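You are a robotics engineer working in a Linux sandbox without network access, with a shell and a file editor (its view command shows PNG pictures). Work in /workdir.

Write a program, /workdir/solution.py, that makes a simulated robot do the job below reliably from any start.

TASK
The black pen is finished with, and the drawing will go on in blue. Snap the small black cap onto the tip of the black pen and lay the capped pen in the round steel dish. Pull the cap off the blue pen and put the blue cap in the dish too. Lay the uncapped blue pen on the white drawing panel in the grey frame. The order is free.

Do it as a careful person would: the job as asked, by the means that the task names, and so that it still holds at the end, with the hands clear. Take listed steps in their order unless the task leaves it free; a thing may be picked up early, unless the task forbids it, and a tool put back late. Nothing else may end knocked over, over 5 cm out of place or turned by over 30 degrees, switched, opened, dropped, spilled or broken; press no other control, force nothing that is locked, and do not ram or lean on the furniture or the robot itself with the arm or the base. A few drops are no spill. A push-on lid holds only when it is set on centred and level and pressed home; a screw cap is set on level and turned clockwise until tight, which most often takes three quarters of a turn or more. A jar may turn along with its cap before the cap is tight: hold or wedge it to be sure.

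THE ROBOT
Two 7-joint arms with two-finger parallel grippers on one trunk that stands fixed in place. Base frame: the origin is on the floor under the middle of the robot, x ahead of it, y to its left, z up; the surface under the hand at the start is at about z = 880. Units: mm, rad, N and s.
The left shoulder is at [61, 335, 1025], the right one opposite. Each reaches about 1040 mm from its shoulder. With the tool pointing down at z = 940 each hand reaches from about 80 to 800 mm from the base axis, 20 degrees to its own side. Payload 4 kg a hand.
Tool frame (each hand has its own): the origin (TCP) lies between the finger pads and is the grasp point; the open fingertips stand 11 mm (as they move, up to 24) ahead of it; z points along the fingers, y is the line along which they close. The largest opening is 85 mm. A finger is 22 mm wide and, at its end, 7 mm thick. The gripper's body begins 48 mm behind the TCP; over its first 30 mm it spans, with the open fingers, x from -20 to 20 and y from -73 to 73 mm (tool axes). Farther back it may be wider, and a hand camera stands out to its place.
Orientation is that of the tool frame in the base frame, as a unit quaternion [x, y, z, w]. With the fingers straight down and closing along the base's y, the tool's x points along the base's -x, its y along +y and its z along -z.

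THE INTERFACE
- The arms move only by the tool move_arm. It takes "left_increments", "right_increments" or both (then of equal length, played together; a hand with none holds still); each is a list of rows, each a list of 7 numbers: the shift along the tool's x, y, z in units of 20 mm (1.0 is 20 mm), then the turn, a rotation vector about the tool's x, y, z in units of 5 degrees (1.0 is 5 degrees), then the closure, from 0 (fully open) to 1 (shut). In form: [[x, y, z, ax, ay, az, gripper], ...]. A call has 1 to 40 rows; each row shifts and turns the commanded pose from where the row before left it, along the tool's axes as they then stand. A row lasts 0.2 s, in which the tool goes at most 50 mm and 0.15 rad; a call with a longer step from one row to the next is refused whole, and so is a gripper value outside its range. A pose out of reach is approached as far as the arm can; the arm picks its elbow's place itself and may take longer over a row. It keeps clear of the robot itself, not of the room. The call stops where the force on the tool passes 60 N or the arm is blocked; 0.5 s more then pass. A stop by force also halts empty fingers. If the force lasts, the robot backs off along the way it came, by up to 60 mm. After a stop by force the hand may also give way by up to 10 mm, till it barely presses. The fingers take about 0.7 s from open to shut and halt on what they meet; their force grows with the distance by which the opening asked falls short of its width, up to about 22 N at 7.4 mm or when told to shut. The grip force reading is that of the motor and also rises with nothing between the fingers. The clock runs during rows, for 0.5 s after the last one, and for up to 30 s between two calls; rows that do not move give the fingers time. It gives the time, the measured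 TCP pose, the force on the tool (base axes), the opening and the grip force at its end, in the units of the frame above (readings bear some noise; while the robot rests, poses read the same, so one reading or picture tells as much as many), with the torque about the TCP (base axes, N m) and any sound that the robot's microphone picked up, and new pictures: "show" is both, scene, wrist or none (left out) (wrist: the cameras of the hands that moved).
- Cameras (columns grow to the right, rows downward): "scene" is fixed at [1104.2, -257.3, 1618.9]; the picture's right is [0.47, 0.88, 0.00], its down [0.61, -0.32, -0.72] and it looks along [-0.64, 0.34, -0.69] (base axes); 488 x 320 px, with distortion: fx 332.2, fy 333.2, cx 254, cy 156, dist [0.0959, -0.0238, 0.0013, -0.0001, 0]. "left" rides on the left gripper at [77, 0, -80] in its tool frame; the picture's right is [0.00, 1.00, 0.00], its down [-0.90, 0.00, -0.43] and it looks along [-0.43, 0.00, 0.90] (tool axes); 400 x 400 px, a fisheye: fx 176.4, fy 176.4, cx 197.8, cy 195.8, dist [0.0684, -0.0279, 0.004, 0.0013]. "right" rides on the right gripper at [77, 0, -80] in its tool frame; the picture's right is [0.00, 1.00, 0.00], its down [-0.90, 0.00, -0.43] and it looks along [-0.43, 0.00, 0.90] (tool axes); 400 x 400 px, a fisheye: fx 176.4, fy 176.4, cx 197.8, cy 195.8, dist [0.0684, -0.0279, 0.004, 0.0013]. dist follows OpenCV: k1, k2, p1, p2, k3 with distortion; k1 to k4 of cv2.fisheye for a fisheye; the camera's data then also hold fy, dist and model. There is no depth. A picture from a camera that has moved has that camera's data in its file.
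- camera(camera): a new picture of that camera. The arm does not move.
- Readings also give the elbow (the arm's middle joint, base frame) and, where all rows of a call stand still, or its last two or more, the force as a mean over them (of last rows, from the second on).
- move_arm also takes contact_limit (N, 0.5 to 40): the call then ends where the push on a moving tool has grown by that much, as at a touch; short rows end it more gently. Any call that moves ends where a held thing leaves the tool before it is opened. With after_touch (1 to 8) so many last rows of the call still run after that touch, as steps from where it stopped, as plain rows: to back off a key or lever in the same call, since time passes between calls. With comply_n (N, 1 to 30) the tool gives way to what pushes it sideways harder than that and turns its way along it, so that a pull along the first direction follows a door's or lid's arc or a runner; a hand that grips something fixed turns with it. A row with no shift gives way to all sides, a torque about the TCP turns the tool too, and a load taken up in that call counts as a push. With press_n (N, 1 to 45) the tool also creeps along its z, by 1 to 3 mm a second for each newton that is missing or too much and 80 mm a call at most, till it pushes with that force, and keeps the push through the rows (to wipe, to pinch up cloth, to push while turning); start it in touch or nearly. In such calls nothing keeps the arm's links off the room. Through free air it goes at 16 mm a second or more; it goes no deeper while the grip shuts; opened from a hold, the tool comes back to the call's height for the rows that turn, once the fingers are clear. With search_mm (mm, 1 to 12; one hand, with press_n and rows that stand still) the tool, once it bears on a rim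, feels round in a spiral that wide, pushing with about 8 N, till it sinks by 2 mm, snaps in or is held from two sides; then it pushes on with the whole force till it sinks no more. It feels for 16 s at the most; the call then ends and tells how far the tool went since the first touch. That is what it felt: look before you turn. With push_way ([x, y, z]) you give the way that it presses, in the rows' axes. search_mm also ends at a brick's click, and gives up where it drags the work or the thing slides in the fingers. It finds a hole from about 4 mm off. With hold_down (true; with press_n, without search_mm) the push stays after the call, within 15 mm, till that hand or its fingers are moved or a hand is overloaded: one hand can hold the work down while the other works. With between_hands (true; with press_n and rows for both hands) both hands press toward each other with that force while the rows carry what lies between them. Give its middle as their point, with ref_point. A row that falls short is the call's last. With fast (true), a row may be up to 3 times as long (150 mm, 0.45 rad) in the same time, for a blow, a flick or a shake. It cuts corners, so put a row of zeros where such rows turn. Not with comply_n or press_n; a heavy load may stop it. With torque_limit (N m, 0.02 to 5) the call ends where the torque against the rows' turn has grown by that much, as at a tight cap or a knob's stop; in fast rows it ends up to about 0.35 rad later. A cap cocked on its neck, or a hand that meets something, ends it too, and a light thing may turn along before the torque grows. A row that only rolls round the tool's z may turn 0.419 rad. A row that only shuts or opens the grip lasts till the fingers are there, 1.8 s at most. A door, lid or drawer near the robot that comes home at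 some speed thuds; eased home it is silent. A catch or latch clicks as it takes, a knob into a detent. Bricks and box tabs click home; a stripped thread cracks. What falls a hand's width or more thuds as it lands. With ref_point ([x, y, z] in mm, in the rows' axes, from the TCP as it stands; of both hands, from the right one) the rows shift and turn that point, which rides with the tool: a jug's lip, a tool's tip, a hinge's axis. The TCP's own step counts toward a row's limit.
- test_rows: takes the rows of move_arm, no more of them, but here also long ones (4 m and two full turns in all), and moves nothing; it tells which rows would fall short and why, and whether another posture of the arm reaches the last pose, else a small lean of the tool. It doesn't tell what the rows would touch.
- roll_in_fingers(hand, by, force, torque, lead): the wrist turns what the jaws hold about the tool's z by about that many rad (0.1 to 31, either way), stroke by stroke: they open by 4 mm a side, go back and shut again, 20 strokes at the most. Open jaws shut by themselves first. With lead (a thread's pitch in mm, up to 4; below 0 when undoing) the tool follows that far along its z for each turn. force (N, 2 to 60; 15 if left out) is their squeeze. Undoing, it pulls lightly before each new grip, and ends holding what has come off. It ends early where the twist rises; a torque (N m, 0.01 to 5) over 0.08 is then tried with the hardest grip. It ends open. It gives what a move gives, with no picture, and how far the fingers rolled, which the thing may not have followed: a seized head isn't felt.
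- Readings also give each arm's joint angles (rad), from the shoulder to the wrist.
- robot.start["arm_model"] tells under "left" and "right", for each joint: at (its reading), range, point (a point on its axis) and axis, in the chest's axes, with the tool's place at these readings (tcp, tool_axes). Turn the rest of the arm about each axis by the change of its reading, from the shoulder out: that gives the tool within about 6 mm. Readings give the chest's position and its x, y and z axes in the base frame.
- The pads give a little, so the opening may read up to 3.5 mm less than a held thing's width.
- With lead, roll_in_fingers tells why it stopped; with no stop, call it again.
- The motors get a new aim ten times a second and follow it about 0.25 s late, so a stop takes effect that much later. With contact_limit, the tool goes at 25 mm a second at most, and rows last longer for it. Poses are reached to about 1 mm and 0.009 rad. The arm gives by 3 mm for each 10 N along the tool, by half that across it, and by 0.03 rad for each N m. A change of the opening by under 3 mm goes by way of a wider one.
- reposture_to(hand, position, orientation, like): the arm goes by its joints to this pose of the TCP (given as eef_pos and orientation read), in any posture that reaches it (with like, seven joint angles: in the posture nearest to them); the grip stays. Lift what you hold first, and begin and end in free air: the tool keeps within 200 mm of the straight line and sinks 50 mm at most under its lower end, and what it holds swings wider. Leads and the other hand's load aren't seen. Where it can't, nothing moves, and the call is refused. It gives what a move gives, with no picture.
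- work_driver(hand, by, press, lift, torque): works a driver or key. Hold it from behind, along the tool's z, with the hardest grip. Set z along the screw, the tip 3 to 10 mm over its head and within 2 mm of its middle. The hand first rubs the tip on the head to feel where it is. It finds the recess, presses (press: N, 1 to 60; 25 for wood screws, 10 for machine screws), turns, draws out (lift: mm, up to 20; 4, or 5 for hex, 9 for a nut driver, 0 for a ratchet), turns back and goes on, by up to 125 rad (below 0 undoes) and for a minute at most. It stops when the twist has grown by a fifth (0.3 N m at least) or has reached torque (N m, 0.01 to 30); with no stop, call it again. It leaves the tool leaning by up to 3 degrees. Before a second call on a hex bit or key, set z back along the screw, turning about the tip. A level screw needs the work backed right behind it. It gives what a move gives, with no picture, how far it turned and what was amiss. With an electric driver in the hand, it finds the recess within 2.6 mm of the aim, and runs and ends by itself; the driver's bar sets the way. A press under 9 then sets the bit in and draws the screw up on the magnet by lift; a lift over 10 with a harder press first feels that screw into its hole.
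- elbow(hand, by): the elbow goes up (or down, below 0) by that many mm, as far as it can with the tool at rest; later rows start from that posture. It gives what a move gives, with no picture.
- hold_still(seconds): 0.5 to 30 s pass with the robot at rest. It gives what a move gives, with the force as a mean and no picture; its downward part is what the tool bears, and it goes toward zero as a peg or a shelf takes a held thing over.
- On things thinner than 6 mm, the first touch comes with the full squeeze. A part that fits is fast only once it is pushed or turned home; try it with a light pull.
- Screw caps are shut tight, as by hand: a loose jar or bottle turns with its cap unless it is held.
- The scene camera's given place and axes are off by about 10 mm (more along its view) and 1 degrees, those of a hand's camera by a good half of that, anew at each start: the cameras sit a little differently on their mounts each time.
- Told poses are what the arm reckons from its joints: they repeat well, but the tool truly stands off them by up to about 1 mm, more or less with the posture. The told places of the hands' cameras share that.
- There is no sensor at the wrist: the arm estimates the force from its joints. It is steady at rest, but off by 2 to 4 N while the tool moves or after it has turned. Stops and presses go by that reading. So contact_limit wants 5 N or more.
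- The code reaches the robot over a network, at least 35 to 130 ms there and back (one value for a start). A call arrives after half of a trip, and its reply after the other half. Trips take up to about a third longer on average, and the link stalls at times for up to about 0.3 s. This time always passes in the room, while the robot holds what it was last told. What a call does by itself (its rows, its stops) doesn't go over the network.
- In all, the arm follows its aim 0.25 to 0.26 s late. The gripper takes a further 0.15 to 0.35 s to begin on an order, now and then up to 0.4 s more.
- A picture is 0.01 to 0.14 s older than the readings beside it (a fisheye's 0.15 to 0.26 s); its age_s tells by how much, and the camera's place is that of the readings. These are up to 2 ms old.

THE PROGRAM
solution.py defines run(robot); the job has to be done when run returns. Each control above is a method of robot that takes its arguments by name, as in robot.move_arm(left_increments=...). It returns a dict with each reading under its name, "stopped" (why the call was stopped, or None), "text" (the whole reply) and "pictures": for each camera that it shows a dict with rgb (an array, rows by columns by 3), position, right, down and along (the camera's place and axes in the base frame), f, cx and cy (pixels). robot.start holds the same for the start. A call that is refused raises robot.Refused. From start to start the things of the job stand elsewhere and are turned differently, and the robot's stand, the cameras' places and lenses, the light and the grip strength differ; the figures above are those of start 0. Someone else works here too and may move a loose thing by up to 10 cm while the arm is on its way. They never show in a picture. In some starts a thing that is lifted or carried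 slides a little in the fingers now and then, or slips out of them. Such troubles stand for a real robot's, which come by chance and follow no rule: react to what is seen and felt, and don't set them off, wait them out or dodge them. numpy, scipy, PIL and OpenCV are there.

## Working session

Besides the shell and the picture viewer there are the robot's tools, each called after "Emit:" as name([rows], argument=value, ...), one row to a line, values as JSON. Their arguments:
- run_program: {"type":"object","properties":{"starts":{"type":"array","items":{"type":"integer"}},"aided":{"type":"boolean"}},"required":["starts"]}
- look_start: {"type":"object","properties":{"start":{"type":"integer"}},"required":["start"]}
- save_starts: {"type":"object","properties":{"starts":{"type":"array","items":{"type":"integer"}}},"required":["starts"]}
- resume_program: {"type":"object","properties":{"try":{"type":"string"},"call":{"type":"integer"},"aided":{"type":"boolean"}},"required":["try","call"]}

Start 0 reads:
time: 0.0
left_eef_pos: [401.8, 223.2, 1115.5]
left_orientation: [0.001, 1.0, 0.0, 0.001]
left_force: [0.0, 0.0, 0.0]
left_moment: [0.0, 0.0, 0.0]
left_gripper_width: 85.2
left_grasp_force: 0.1
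left_joint angles: [0.117, 0.112, -0.209, 1.518, 0.024, 1.513, 2.817]
left_elbow: [106.1, 329.9, 1443.0]
right_eef_pos: [441.6, -128.6, 1111.7]
right_orientation: [0.001, 1.0, 0.0, 0.0]
right_force: [0.0, 0.0, 0.0]
right_moment: [0.0, 0.0, 0.0]
right_gripper_width: 85.2
right_grasp_force: 0.1
right_joint angles: [0.091, 0.335, -0.583, 1.299, 0.183, 1.56, 2.491]
right_elbow: [194.9, -324.0, 1423.0]
chest position: [-0.0, 0.2, 1024.8]
chest axes: [[1.0, -0.0002, 0.0], [0.0002, 1.0, 0.0], [0.0, 0.0, 1.0]]
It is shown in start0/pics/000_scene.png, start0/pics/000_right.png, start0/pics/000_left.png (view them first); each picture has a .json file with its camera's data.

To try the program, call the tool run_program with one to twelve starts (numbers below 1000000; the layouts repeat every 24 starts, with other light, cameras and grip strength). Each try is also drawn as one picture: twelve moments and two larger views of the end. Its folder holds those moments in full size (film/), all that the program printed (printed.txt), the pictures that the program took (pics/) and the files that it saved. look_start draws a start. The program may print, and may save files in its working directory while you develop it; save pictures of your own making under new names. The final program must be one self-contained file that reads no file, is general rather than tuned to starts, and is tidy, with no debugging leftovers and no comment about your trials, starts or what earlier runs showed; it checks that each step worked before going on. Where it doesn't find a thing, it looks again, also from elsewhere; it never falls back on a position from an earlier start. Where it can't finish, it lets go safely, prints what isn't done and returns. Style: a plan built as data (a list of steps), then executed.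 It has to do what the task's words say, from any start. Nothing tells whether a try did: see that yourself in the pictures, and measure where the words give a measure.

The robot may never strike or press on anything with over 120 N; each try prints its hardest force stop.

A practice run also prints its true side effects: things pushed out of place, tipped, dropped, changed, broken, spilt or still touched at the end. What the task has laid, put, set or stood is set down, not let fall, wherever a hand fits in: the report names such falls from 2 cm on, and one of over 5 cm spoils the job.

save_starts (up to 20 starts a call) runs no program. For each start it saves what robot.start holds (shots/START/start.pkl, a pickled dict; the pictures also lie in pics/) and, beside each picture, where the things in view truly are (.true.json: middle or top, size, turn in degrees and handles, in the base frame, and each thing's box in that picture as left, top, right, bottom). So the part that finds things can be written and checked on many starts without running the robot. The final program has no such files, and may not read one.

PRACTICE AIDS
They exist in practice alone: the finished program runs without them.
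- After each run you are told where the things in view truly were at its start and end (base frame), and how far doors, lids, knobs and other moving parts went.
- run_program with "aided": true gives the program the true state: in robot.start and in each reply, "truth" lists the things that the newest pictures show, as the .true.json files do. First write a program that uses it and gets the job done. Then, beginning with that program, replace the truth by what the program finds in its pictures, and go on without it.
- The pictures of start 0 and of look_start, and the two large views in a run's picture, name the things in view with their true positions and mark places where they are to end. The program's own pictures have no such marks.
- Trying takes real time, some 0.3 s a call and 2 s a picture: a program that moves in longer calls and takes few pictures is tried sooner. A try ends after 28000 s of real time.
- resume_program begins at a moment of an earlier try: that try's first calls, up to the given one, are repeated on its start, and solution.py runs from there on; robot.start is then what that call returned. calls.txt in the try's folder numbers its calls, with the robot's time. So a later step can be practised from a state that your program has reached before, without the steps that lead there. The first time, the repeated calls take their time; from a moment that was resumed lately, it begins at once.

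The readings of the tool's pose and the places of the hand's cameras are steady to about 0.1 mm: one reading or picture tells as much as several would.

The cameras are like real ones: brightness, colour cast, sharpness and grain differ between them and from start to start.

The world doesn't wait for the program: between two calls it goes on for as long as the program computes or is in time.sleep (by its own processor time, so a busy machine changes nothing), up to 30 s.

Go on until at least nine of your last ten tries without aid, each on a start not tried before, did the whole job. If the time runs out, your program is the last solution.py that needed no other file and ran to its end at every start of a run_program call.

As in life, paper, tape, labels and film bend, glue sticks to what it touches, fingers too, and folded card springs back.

```bash
cd /workdir && ls -laR . | head -50 && cat start0/pics/*.json && nproc && free -g && python3 -c "import cv2, scipy, numpy; print(cv2.__version__, scipy.__version__, numpy.__version__)"; pip list 2>/dev/null
```

```text
.:
total 16
drwxr-xr-x  4 agent agent 4096 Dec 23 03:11 .
drwxr-xr-x 22 root  root  4096 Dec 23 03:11 ..
drwxr-xr-x  2 agent agent 4096 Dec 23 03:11 pics
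drwxr-xr-x  3 agent agent 4096 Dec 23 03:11 start0

./pics:
total 8
drwxr-xr-x 2 agent agent 4096 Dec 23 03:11 .
drwxr-xr-x 4 agent agent 4096 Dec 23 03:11 ..

./start0:
total 12
drwxr-xr-x 3 agent agent 4096 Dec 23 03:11 .
drwxr-xr-x 4 agent agent 4096 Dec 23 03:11 ..
drwxr-xr-x 2 agent agent 4096 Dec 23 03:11 pics

./start0/pics:
total 688
drwxr-xr-x 2 agent agent   4096 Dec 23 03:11 .
drwxr-xr-x 3 agent agent   4096 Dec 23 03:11 ..
-rw-r--r-- 1 agent agent    268 Jan  1  1970 000_left.json
-rw-r--r-- 1 agent agent 189775 Jan  1  1970 000_left.png
-rw-r--r-- 1 agent agent    268 Jan  1  1970 000_right.json
-rw-r--r-- 1 agent agent 237964 Jan  1  1970 000_right.png
-rw-r--r-- 1 agent agent    272 Jan  1  1970 000_scene.json
-rw-r--r-- 1 agent agent 248826 Jan  1  1970 000_scene.png
{"position": [325.5, 223.6, 1197.2], "right": [0.0002, 1.0, 0.0003], "down": [0.9026, -0.0002, 0.4305], "along": [0.4305, 0.0001, -0.9026], "f": 176.4, "cx": 197.8, "cy": 195.8, "fy": 176.4, "dist": [0.0684, -0.0279, 0.004, 0.0013], "model": "fisheye", "age_s": 0.179}{"position": [364.9, -129.6, 1192.0], "right": [-0.0, 1.0, -0.0006], "down": [0.9031, 0.0003, 0.4294], "along": [0.4294, -0.0005, -0.9031], "f": 176.4, "cx": 197.8, "cy": 195.8, "fy": 176.4, "dist": [0.0684, -0.0279, 0.004, 0.0013], "model": "fisheye", "age_s": 0.239}{"position": [1104.2, -257.3, 1618.9], "right": [0.4675, 0.884, 0.0], "down": [0.6126, -0.324, -0.7209], "along": [-0.6373, 0.337, -0.693], "f": 332.2, "cx": 254.0, "cy": 156.0, "fy": 333.2, "dist": [0.0959, -0.0238, 0.0013, -0.0001, 0], "model": "radial", "age_s": 0.035}2
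               total        used        free      shared  buff/cache   available
Mem:               3           0           3           0           0           3
Swap:              0           0           0
4.12.0 1.16.1 2.3.5
```

View /workdir/start0/pics/000_scene.png

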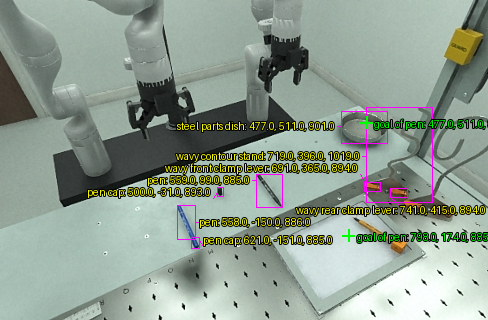

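View /workdir/start0/pics/000_right.png

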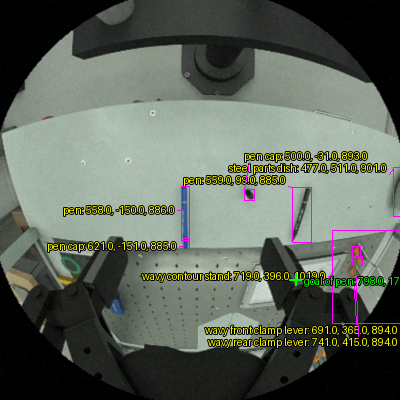

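View /workdir/start0/pics/000_left.png

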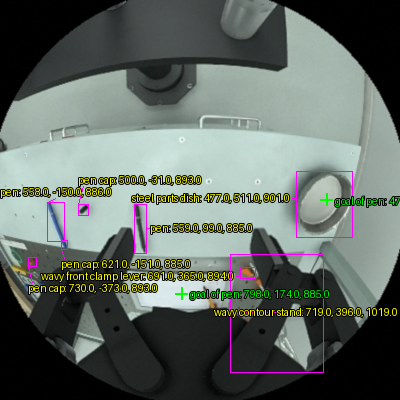

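Emit:
save_starts(starts=[0,1,2,3,4,5,6,7,8,9,10,11,12,13,14,15,16,17,18,19])

```text
shots/0: start.pkl, pics/000_scene.true.json, pics/000_right.true.json, pics/000_left.true.json
shots/1: start.pkl, pics/000_scene.true.json, pics/000_right.true.json, pics/000_left.true.json
shots/2: start.pkl, pics/000_scene.true.json, pics/000_right.true.json, pics/000_left.true.json
shots/3: start.pkl, pics/000_scene.true.json, pics/000_right.true.json, pics/000_left.true.json
shots/4: start.pkl, pics/000_scene.true.json, pics/000_right.true.json, pics/000_left.true.json
shots/5: start.pkl, pics/000_scene.true.json, pics/000_right.true.json, pics/000_left.true.json
shots/6: start.pkl, pics/000_scene.true.json, pics/000_right.true.json, pics/000_left.true.json
shots/7: start.pkl, pics/000_scene.true.json, pics/000_right.true.json, pics/000_left.true.json
shots/8: start.pkl, pics/000_scene.true.json, pics/000_right.true.json, pics/000_left.true.json
shots/9: start.pkl, pics/000_scene.true.json, pics/000_right.true.json, pics/000_left.true.json
shots/10: start.pkl, pics/000_scene.true.json, pics/000_right.true.json, pics/000_left.true.json
shots/11: start.pkl, pics/000_scene.true.json, pics/000_right.true.json, pics/000_left.true.json
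shots/12: start.pkl, pics/000_scene.true.json, pics/000_right.true.json, pics/000_left.true.json
shots/13: start.pkl, pics/000_scene.true.json, pics/000_right.true.json, pics/000_left.true.json
shots/14: start.pkl, pics/000_scene.true.json, pics/000_right.true.json, pics/000_left.true.json
shots/15: start.pkl, pics/000_scene.true.json, pics/000_right.true.json, pics/000_left.true.json
shots/16: start.pkl, pics/000_scene.true.json, pics/000_right.true.json, pics/000_left.true.json
shots/17: start.pkl, pics/000_scene.true.json, pics/000_right.true.json, pics/000_left.true.json
shots/18: start.pkl, pics/000_scene.true.json, pics/000_right.true.json, pics/000_left.true.json
shots/19: start.pkl, pics/000_scene.true.json, pics/000_right.true.json, pics/000_left.true.json
```

```bash
cd /workdir && ls -R shots/0 && cat shots/0/pics/000_scene.true.json && echo && cat shots/0/pics/000_left.true.json && python3 -c "
import pickle,numpy as np
d=pickle.load(open('shots/0/start.pkl','rb'))
for k,v in d.items():
    if k=='pictures':
        for c,p in v.items():
            print(c,{a:(b if a!='rgb' else b.shape) for a,b in p.items()})
    else: print(k,repr(v))
"
```

```text
shots/0:
pics
start.pkl

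shots/0/pics:
000_left.json
000_left.png
000_left.true.json
000_right.json
000_right.png
000_right.true.json
000_scene.json
000_scene.png
000_scene.true.json
{"time_s": 0.0, "things": [{"name": "pen", "centre": [559.0, 99.0, 885.0], "size": [11.0, 11.0, 137.0], "yaw": -90.0, "tilt": 90, "foot_top_z": [877.0, 893.0], "box": [256, 174, 282, 207]}, {"name": "steel parts dish", "centre": [477.0, 511.0, 901.0], "size": [150.0, 146.0, 42.0], "yaw": 174.0, "tilt": 0, "foot_top_z": [880.0, 922.0], "box": [341, 111, 387, 143]}, {"name": "pen", "centre": [558.0, -150.0, 886.0], "size": [11.0, 11.0, 137.0], "yaw": -90.0, "tilt": 90, "foot_top_z": [878.0, 894.0], "box": [177, 205, 195, 239]}, {"name": "white drawing panel", "top": [798.0, 174.0, 885.0], "size": [250.0, 150.0], "yaw": -90.0}, {"name": "pen cap", "centre": [500.0, -31.0, 893.0], "size": [13.0, 12.0, 27.0], "yaw": -90.0, "tilt": 0, "foot_top_z": [880.0, 907.0], "box": [217, 187, 223, 196]}, {"name": "pen cap", "centre": [621.0, -151.0, 885.0], "size": [13.0, 12.0, 27.0], "yaw": -90.0, "tilt": 90, "foot_top_z": [877.0, 894.0], "box": [191, 237, 199, 248]}, {"name": "wavy front clamp lever", "centre": [691.0, 365.0, 894.0], "handles": [[677.0, 352.0, 895.0]], "moves": "turns", "axis": [-0.71, 0.71, 0.0], "pivot": [700.0, 375.0, 891.0], "now": -0.0, "shut_open": [0.0, 90.0], "box": [364, 182, 380, 191]}, {"name": "wavy contour stand", "centre": [719.0, 396.0, 1019.0], "size": [116.0, 39.0, 285.0], "yaw": -135.0, "tilt": 0, "foot_top_z": [876.0, 1161.0], "box": [366, 107, 432, 202]}, {"name": "pen cap", "centre": [730.0, -373.0, 893.0], "size": [13.0, 12.0, 27.0], "yaw": -70.0, "tilt": 0, "foot_top_z": [880.0, 907.0]}, {"name": "wavy rear clamp lever", "centre": [741.0, 415.0, 894.0], "handles": [[727.0, 402.0, 895.0]], "moves":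 "turns", "axis": [-0.71, 0.71, 0.0], "pivot": [750.0, 425.0, 891.0], "now": -0.0, "shut_open": [0.0, 90.0], "box": [390, 188, 407, 197]}]}
{"time_s": 0.0, "things": [{"name": "pen", "centre": [559.0, 99.0, 885.0], "size": [11.0, 11.0, 137.0], "yaw": -90.0, "tilt": 90, "foot_top_z": [877.0, 893.0], "box": [134, 204, 146, 253]}, {"name": "steel parts dish", "centre": [477.0, 511.0, 901.0], "size": [150.0, 146.0, 42.0], "yaw": 174.0, "tilt": 0, "foot_top_z": [880.0, 922.0], "box": [296, 171, 352, 237]}, {"name": "pen", "centre": [558.0, -150.0, 886.0], "size": [11.0, 11.0, 137.0], "yaw": -90.0, "tilt": 90, "foot_top_z": [878.0, 894.0], "box": [47, 202, 64, 241]}, {"name": "white drawing panel", "top": [798.0, 174.0, 885.0], "size": [250.0, 150.0], "yaw": -90.0}, {"name": "pen cap", "centre": [500.0, -31.0, 893.0], "size": [13.0, 12.0, 27.0], "yaw": -90.0, "tilt": 0, "foot_top_z": [880.0, 907.0], "box": [78, 204, 88, 215]}, {"name": "pen cap", "centre": [621.0, -151.0, 885.0], "size": [13.0, 12.0, 27.0], "yaw": -90.0, "tilt": 90, "foot_top_z": [877.0, 894.0], "box": [61, 240, 67, 249]}, {"name": "wavy front clamp lever", "centre": [691.0, 365.0, 894.0], "handles": [[677.0, 352.0, 895.0]], "moves": "turns", "axis": [-0.71, 0.71, 0.0], "pivot": [700.0, 375.0, 891.0], "now": -0.0, "shut_open": [0.0, 90.0], "box": [240, 267, 255, 278]}, {"name": "wavy contour stand", "centre": [719.0, 396.0, 1019.0], "size": [116.0, 39.0, 285.0], "yaw": -135.0, "tilt": 0, "foot_top_z": [876.0, 1161.0], "box": [230, 254, 323, 372]}, {"name": "pen cap", "centre": [730.0, -373.0, 893.0], "size": [13.0, 12.0, 27.0], "yaw": -70.0, "tilt": 0, "foot_top_z": [880.0, 907.0], "box": [28, 257, 36, 266]}, {"name": "wavy rear clamp lever", "centre": [741.0, 415.0, 894.0], "handles": [[727.0, 402.0, 895.0]],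 "moves": "turns", "axis": [-0.71, 0.71, 0.0], "pivot": [750.0, 425.0, 891.0], "now": -0.0, "shut_open": [0.0, 90.0]}]}stopped None
text 'time: 0.0\nleft_eef_pos: [401.8, 223.2, 1115.5]\nleft_orientation: [0.001, 1.0, 0.0, 0.001]\nleft_force: [0.0, 0.0, 0.0]\nleft_moment: [0.0, 0.0, 0.0]\nleft_gripper_width: 85.2\nleft_grasp_force: 0.1\nleft_joint angles: [0.117, 0.112, -0.209, 1.518, 0.024, 1.513, 2.817]\nleft_elbow: [106.1, 329.9, 1443.0]\nright_eef_pos: [441.6, -128.6, 1111.7]\nright_orientation: [0.001, 1.0, 0.0, 0.0]\nright_force: [0.0, 0.0, 0.0]\nright_moment: [0.0, 0.0, 0.0]\nright_gripper_width: 85.2\nright_grasp_force: 0.1\nright_joint angles: [0.091, 0.335, -0.583, 1.299, 0.183, 1.56, 2.491]\nright_elbow: [194.9, -324.0, 1423.0]\nchest position: [-0.0, 0.2, 1024.8]\nchest axes: [[1.0, -0.0002, 0.0], [0.0002, 1.0, 0.0], [0.0, 0.0, 1.0]]'
time 0.0
left_eef_pos [401.8, 223.2, 1115.5]
left_orientation [0.001, 1.0, 0.0, 0.001]
left_force [0.0, 0.0, 0.0]
left_moment [0.0, 0.0, 0.0]
left_gripper_width 85.2
left_grasp_force 0.1
left_joint angles [0.117, 0.112, -0.209, 1.518, 0.024, 1.513, 2.817]
left_elbow [106.1, 329.9, 1443.0]
right_eef_pos [441.6, -128.6, 1111.7]
right_orientation [0.001, 1.0, 0.0, 0.0]
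right_force [0.0, 0.0, 0.0]
right_moment [0.0, 0.0, 0.0]
right_gripper_width 85.2
right_grasp_force 0.1
right_joint angles [0.091, 0.335, -0.583, 1.299, 0.183, 1.56, 2.491]
right_elbow [194.9, -324.0, 1423.0]
chest position [-0.0, 0.2, 1024.8]
chest axes [[1.0, -0.0002, 0.0], [0.0002, 1.0, 0.0], [0.0, 0.0, 1.0]]
scene {'position': array([1104.2, -257.3, 1618.9]), 'right': array([0.4675, 0.884 , 0.    ]), 'down': array([ 0.6126, -0.324 , -0.7209]), 'along': array([-0.6373,  0.337 , -0.693 ]), 'f': 332.2, 'cx': 254.0, 'cy': 156.0, 'fy': 333.2, 'dist': array([ 0.0959, -0.0238,  0.0013, -0.0001,  0.    ]), 'model': 'radial', 'age_s': 0.035, 'rgb': (320, 488, 3)}
right {'position': array([ 364.9, -129.6, 1192. ]), 'right': array([-0.e+00,  1.e+00, -6.e-04]), 'down': array([9.031e-01, 3.000e-04, 4.294e-01]), 'along': array([ 4.294e-01, -5.000e-04, -9.031e-01]), 'f': 176.4, 'cx': 197.8, 'cy': 195.8, 'fy': 176.4, 'dist': array([ 0.0684, -0.0279,  0.004 ,  0.0013]), 'model': 'fisheye', 'age_s': 0.239, 'rgb': (400, 400, 3)}
left {'position': array([ 325.5,  223.6, 1197.2]), 'right': array([2.e-04, 1.e+00, 3.e-04]), 'down': array([ 9.026e-01, -2.000e-04,  4.305e-01]), 'along': array([ 4.305e-01,  1.000e-04, -9.026e-01]), 'f': 176.4, 'cx': 197.8, 'cy': 195.8, 'fy': 176.4, 'dist': array([ 0.0684, -0.0279,  0.004 ,  0.0013]), 'model': 'fisheye', 'age_s': 0.179, 'rgb': (400, 400, 3)}
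arm_model {'left': {'at': [0.11729, 0.11222, -0.20874, 1.51844, 0.02391, 1.5125, 2.81644], 'range': [[-3.05433, 3.05433], [-2.19911, 2.19911], [-3.05433, 3.05433], [0.03491, 2.53073], [-3.05433, 3.05433], [-2.04204, 2.04204], [-3.05433, 3.05433]], 'point': [[60.0, 330.0, -128.4], [60.6, 335.3, 0.0], [84.8, 338.9, 209.1], [106.2, 330.1, 418.3], [301.3, 257.4, 406.4], [401.4, 223.4, 400.4], [401.5, 223.3, 232.9]], 'axis': [[0.0, 0.0, -1.0], [0.117, 0.9931, 0.0], [0.1113, -0.0131, 0.9937], [0.319, 0.9475, -0.0232], [0.9457, -0.3199, -0.0574], [0.3204, 0.9473, 0.0007], [0.0011, 0.0003, -1.0]], 'slides': [False, False, False, False, False, False, False], 'tcp': [401.7, 223.3, 90.9], 'tool_axes': [[-1.0, 0.001, -0.0011], [0.001, 1.0, 0.0003], [0.0011, 0.0003, -1.0]]}, 'right': {'at': [0.09128, 0.33563, -0.58311, 1.298, 0.18256, 1.5605, 2.49058], 'range': [[-3.05433, 3.05433], [-2.19911, 2.19911], [-3.05433, 3.05433], [0.03491, 2.53073], [-3.05433, 3.05433], [-2.04204, 2.04204], [-3.05433, 3.05433]], 'point': [[60.0, -330.0, -128.4], [60.5, -335.4, 0.0], [130.1, -335.4, 198.6], [195.3, -324.1, 398.4], [357.4, -192.9, 397.4], [441.6, -128.6, 396.3], [441.5, -128.5, 228.9]], 'axis': [[0.0, 0.0, 1.0], [-0.0912, 0.9958, 0.0], [-0.328, -0.03, -0.9442], [-0.5939, 0.7838, 0.1814], [-0.7958, -0.6054, 0.0104], [-0.6055, 0.7959, -0.0001], [0.0, 0.0002, 1.0]], 'slides': [False, False, False, False, False, False, False], 'tcp': [441.5, -128.5, 86.8], 'tool_axes': [[-1.0, 0.0007, 0.0], [0.0007, 1.0, -0.0002], [0.0, -0.0002, -1.0]]}}
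```

Emit:
save_starts(starts=[20,21,22,23,24,25,26,27,28,29,30,31,32,33,34,35,36,37,38,39])

```text
shots/20: start.pkl, pics/000_scene.true.json, pics/000_right.true.json, pics/000_left.true.json
shots/21: start.pkl, pics/000_scene.true.json, pics/000_right.true.json, pics/000_left.true.json
shots/22: start.pkl, pics/000_scene.true.json, pics/000_right.true.json, pics/000_left.true.json
shots/23: start.pkl, pics/000_scene.true.json, pics/000_right.true.json, pics/000_left.true.json
shots/24: start.pkl, pics/000_scene.true.json, pics/000_right.true.json, pics/000_left.true.json
shots/25: start.pkl, pics/000_scene.true.json, pics/000_right.true.json, pics/000_left.true.json
shots/26: start.pkl, pics/000_scene.true.json, pics/000_right.true.json, pics/000_left.true.json
shots/27: start.pkl, pics/000_scene.true.json, pics/000_right.true.json, pics/000_left.true.json
shots/28: start.pkl, pics/000_scene.true.json, pics/000_right.true.json, pics/000_left.true.json
shots/29: start.pkl, pics/000_scene.true.json, pics/000_right.true.json, pics/000_left.true.json
shots/30: start.pkl, pics/000_scene.true.json, pics/000_right.true.json, pics/000_left.true.json
shots/31: start.pkl, pics/000_scene.true.json, pics/000_right.true.json, pics/000_left.true.json
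shots/32: start.pkl, pics/000_scene.true.json, pics/000_right.true.json, pics/000_left.true.json
shots/33: start.pkl, pics/000_scene.true.json, pics/000_right.true.json, pics/000_left.true.json
shots/34: start.pkl, pics/000_scene.true.json, pics/000_right.true.json, pics/000_left.true.json
shots/35: start.pkl, pics/000_scene.true.json, pics/000_right.true.json, pics/000_left.true.json
shots/36: start.pkl, pics/000_scene.true.json, pics/000_right.true.json, pics/000_left.true.json
shots/37: start.pkl, pics/000_scene.true.json, pics/000_right.true.json, pics/000_left.true.json
shots/38: start.pkl, pics/000_scene.true.json, pics/000_right.true.json, pics/000_left.true.json
shots/39: start.pkl, pics/000_scene.true.json, pics/000_right.true.json, pics/000_left.true.json
```

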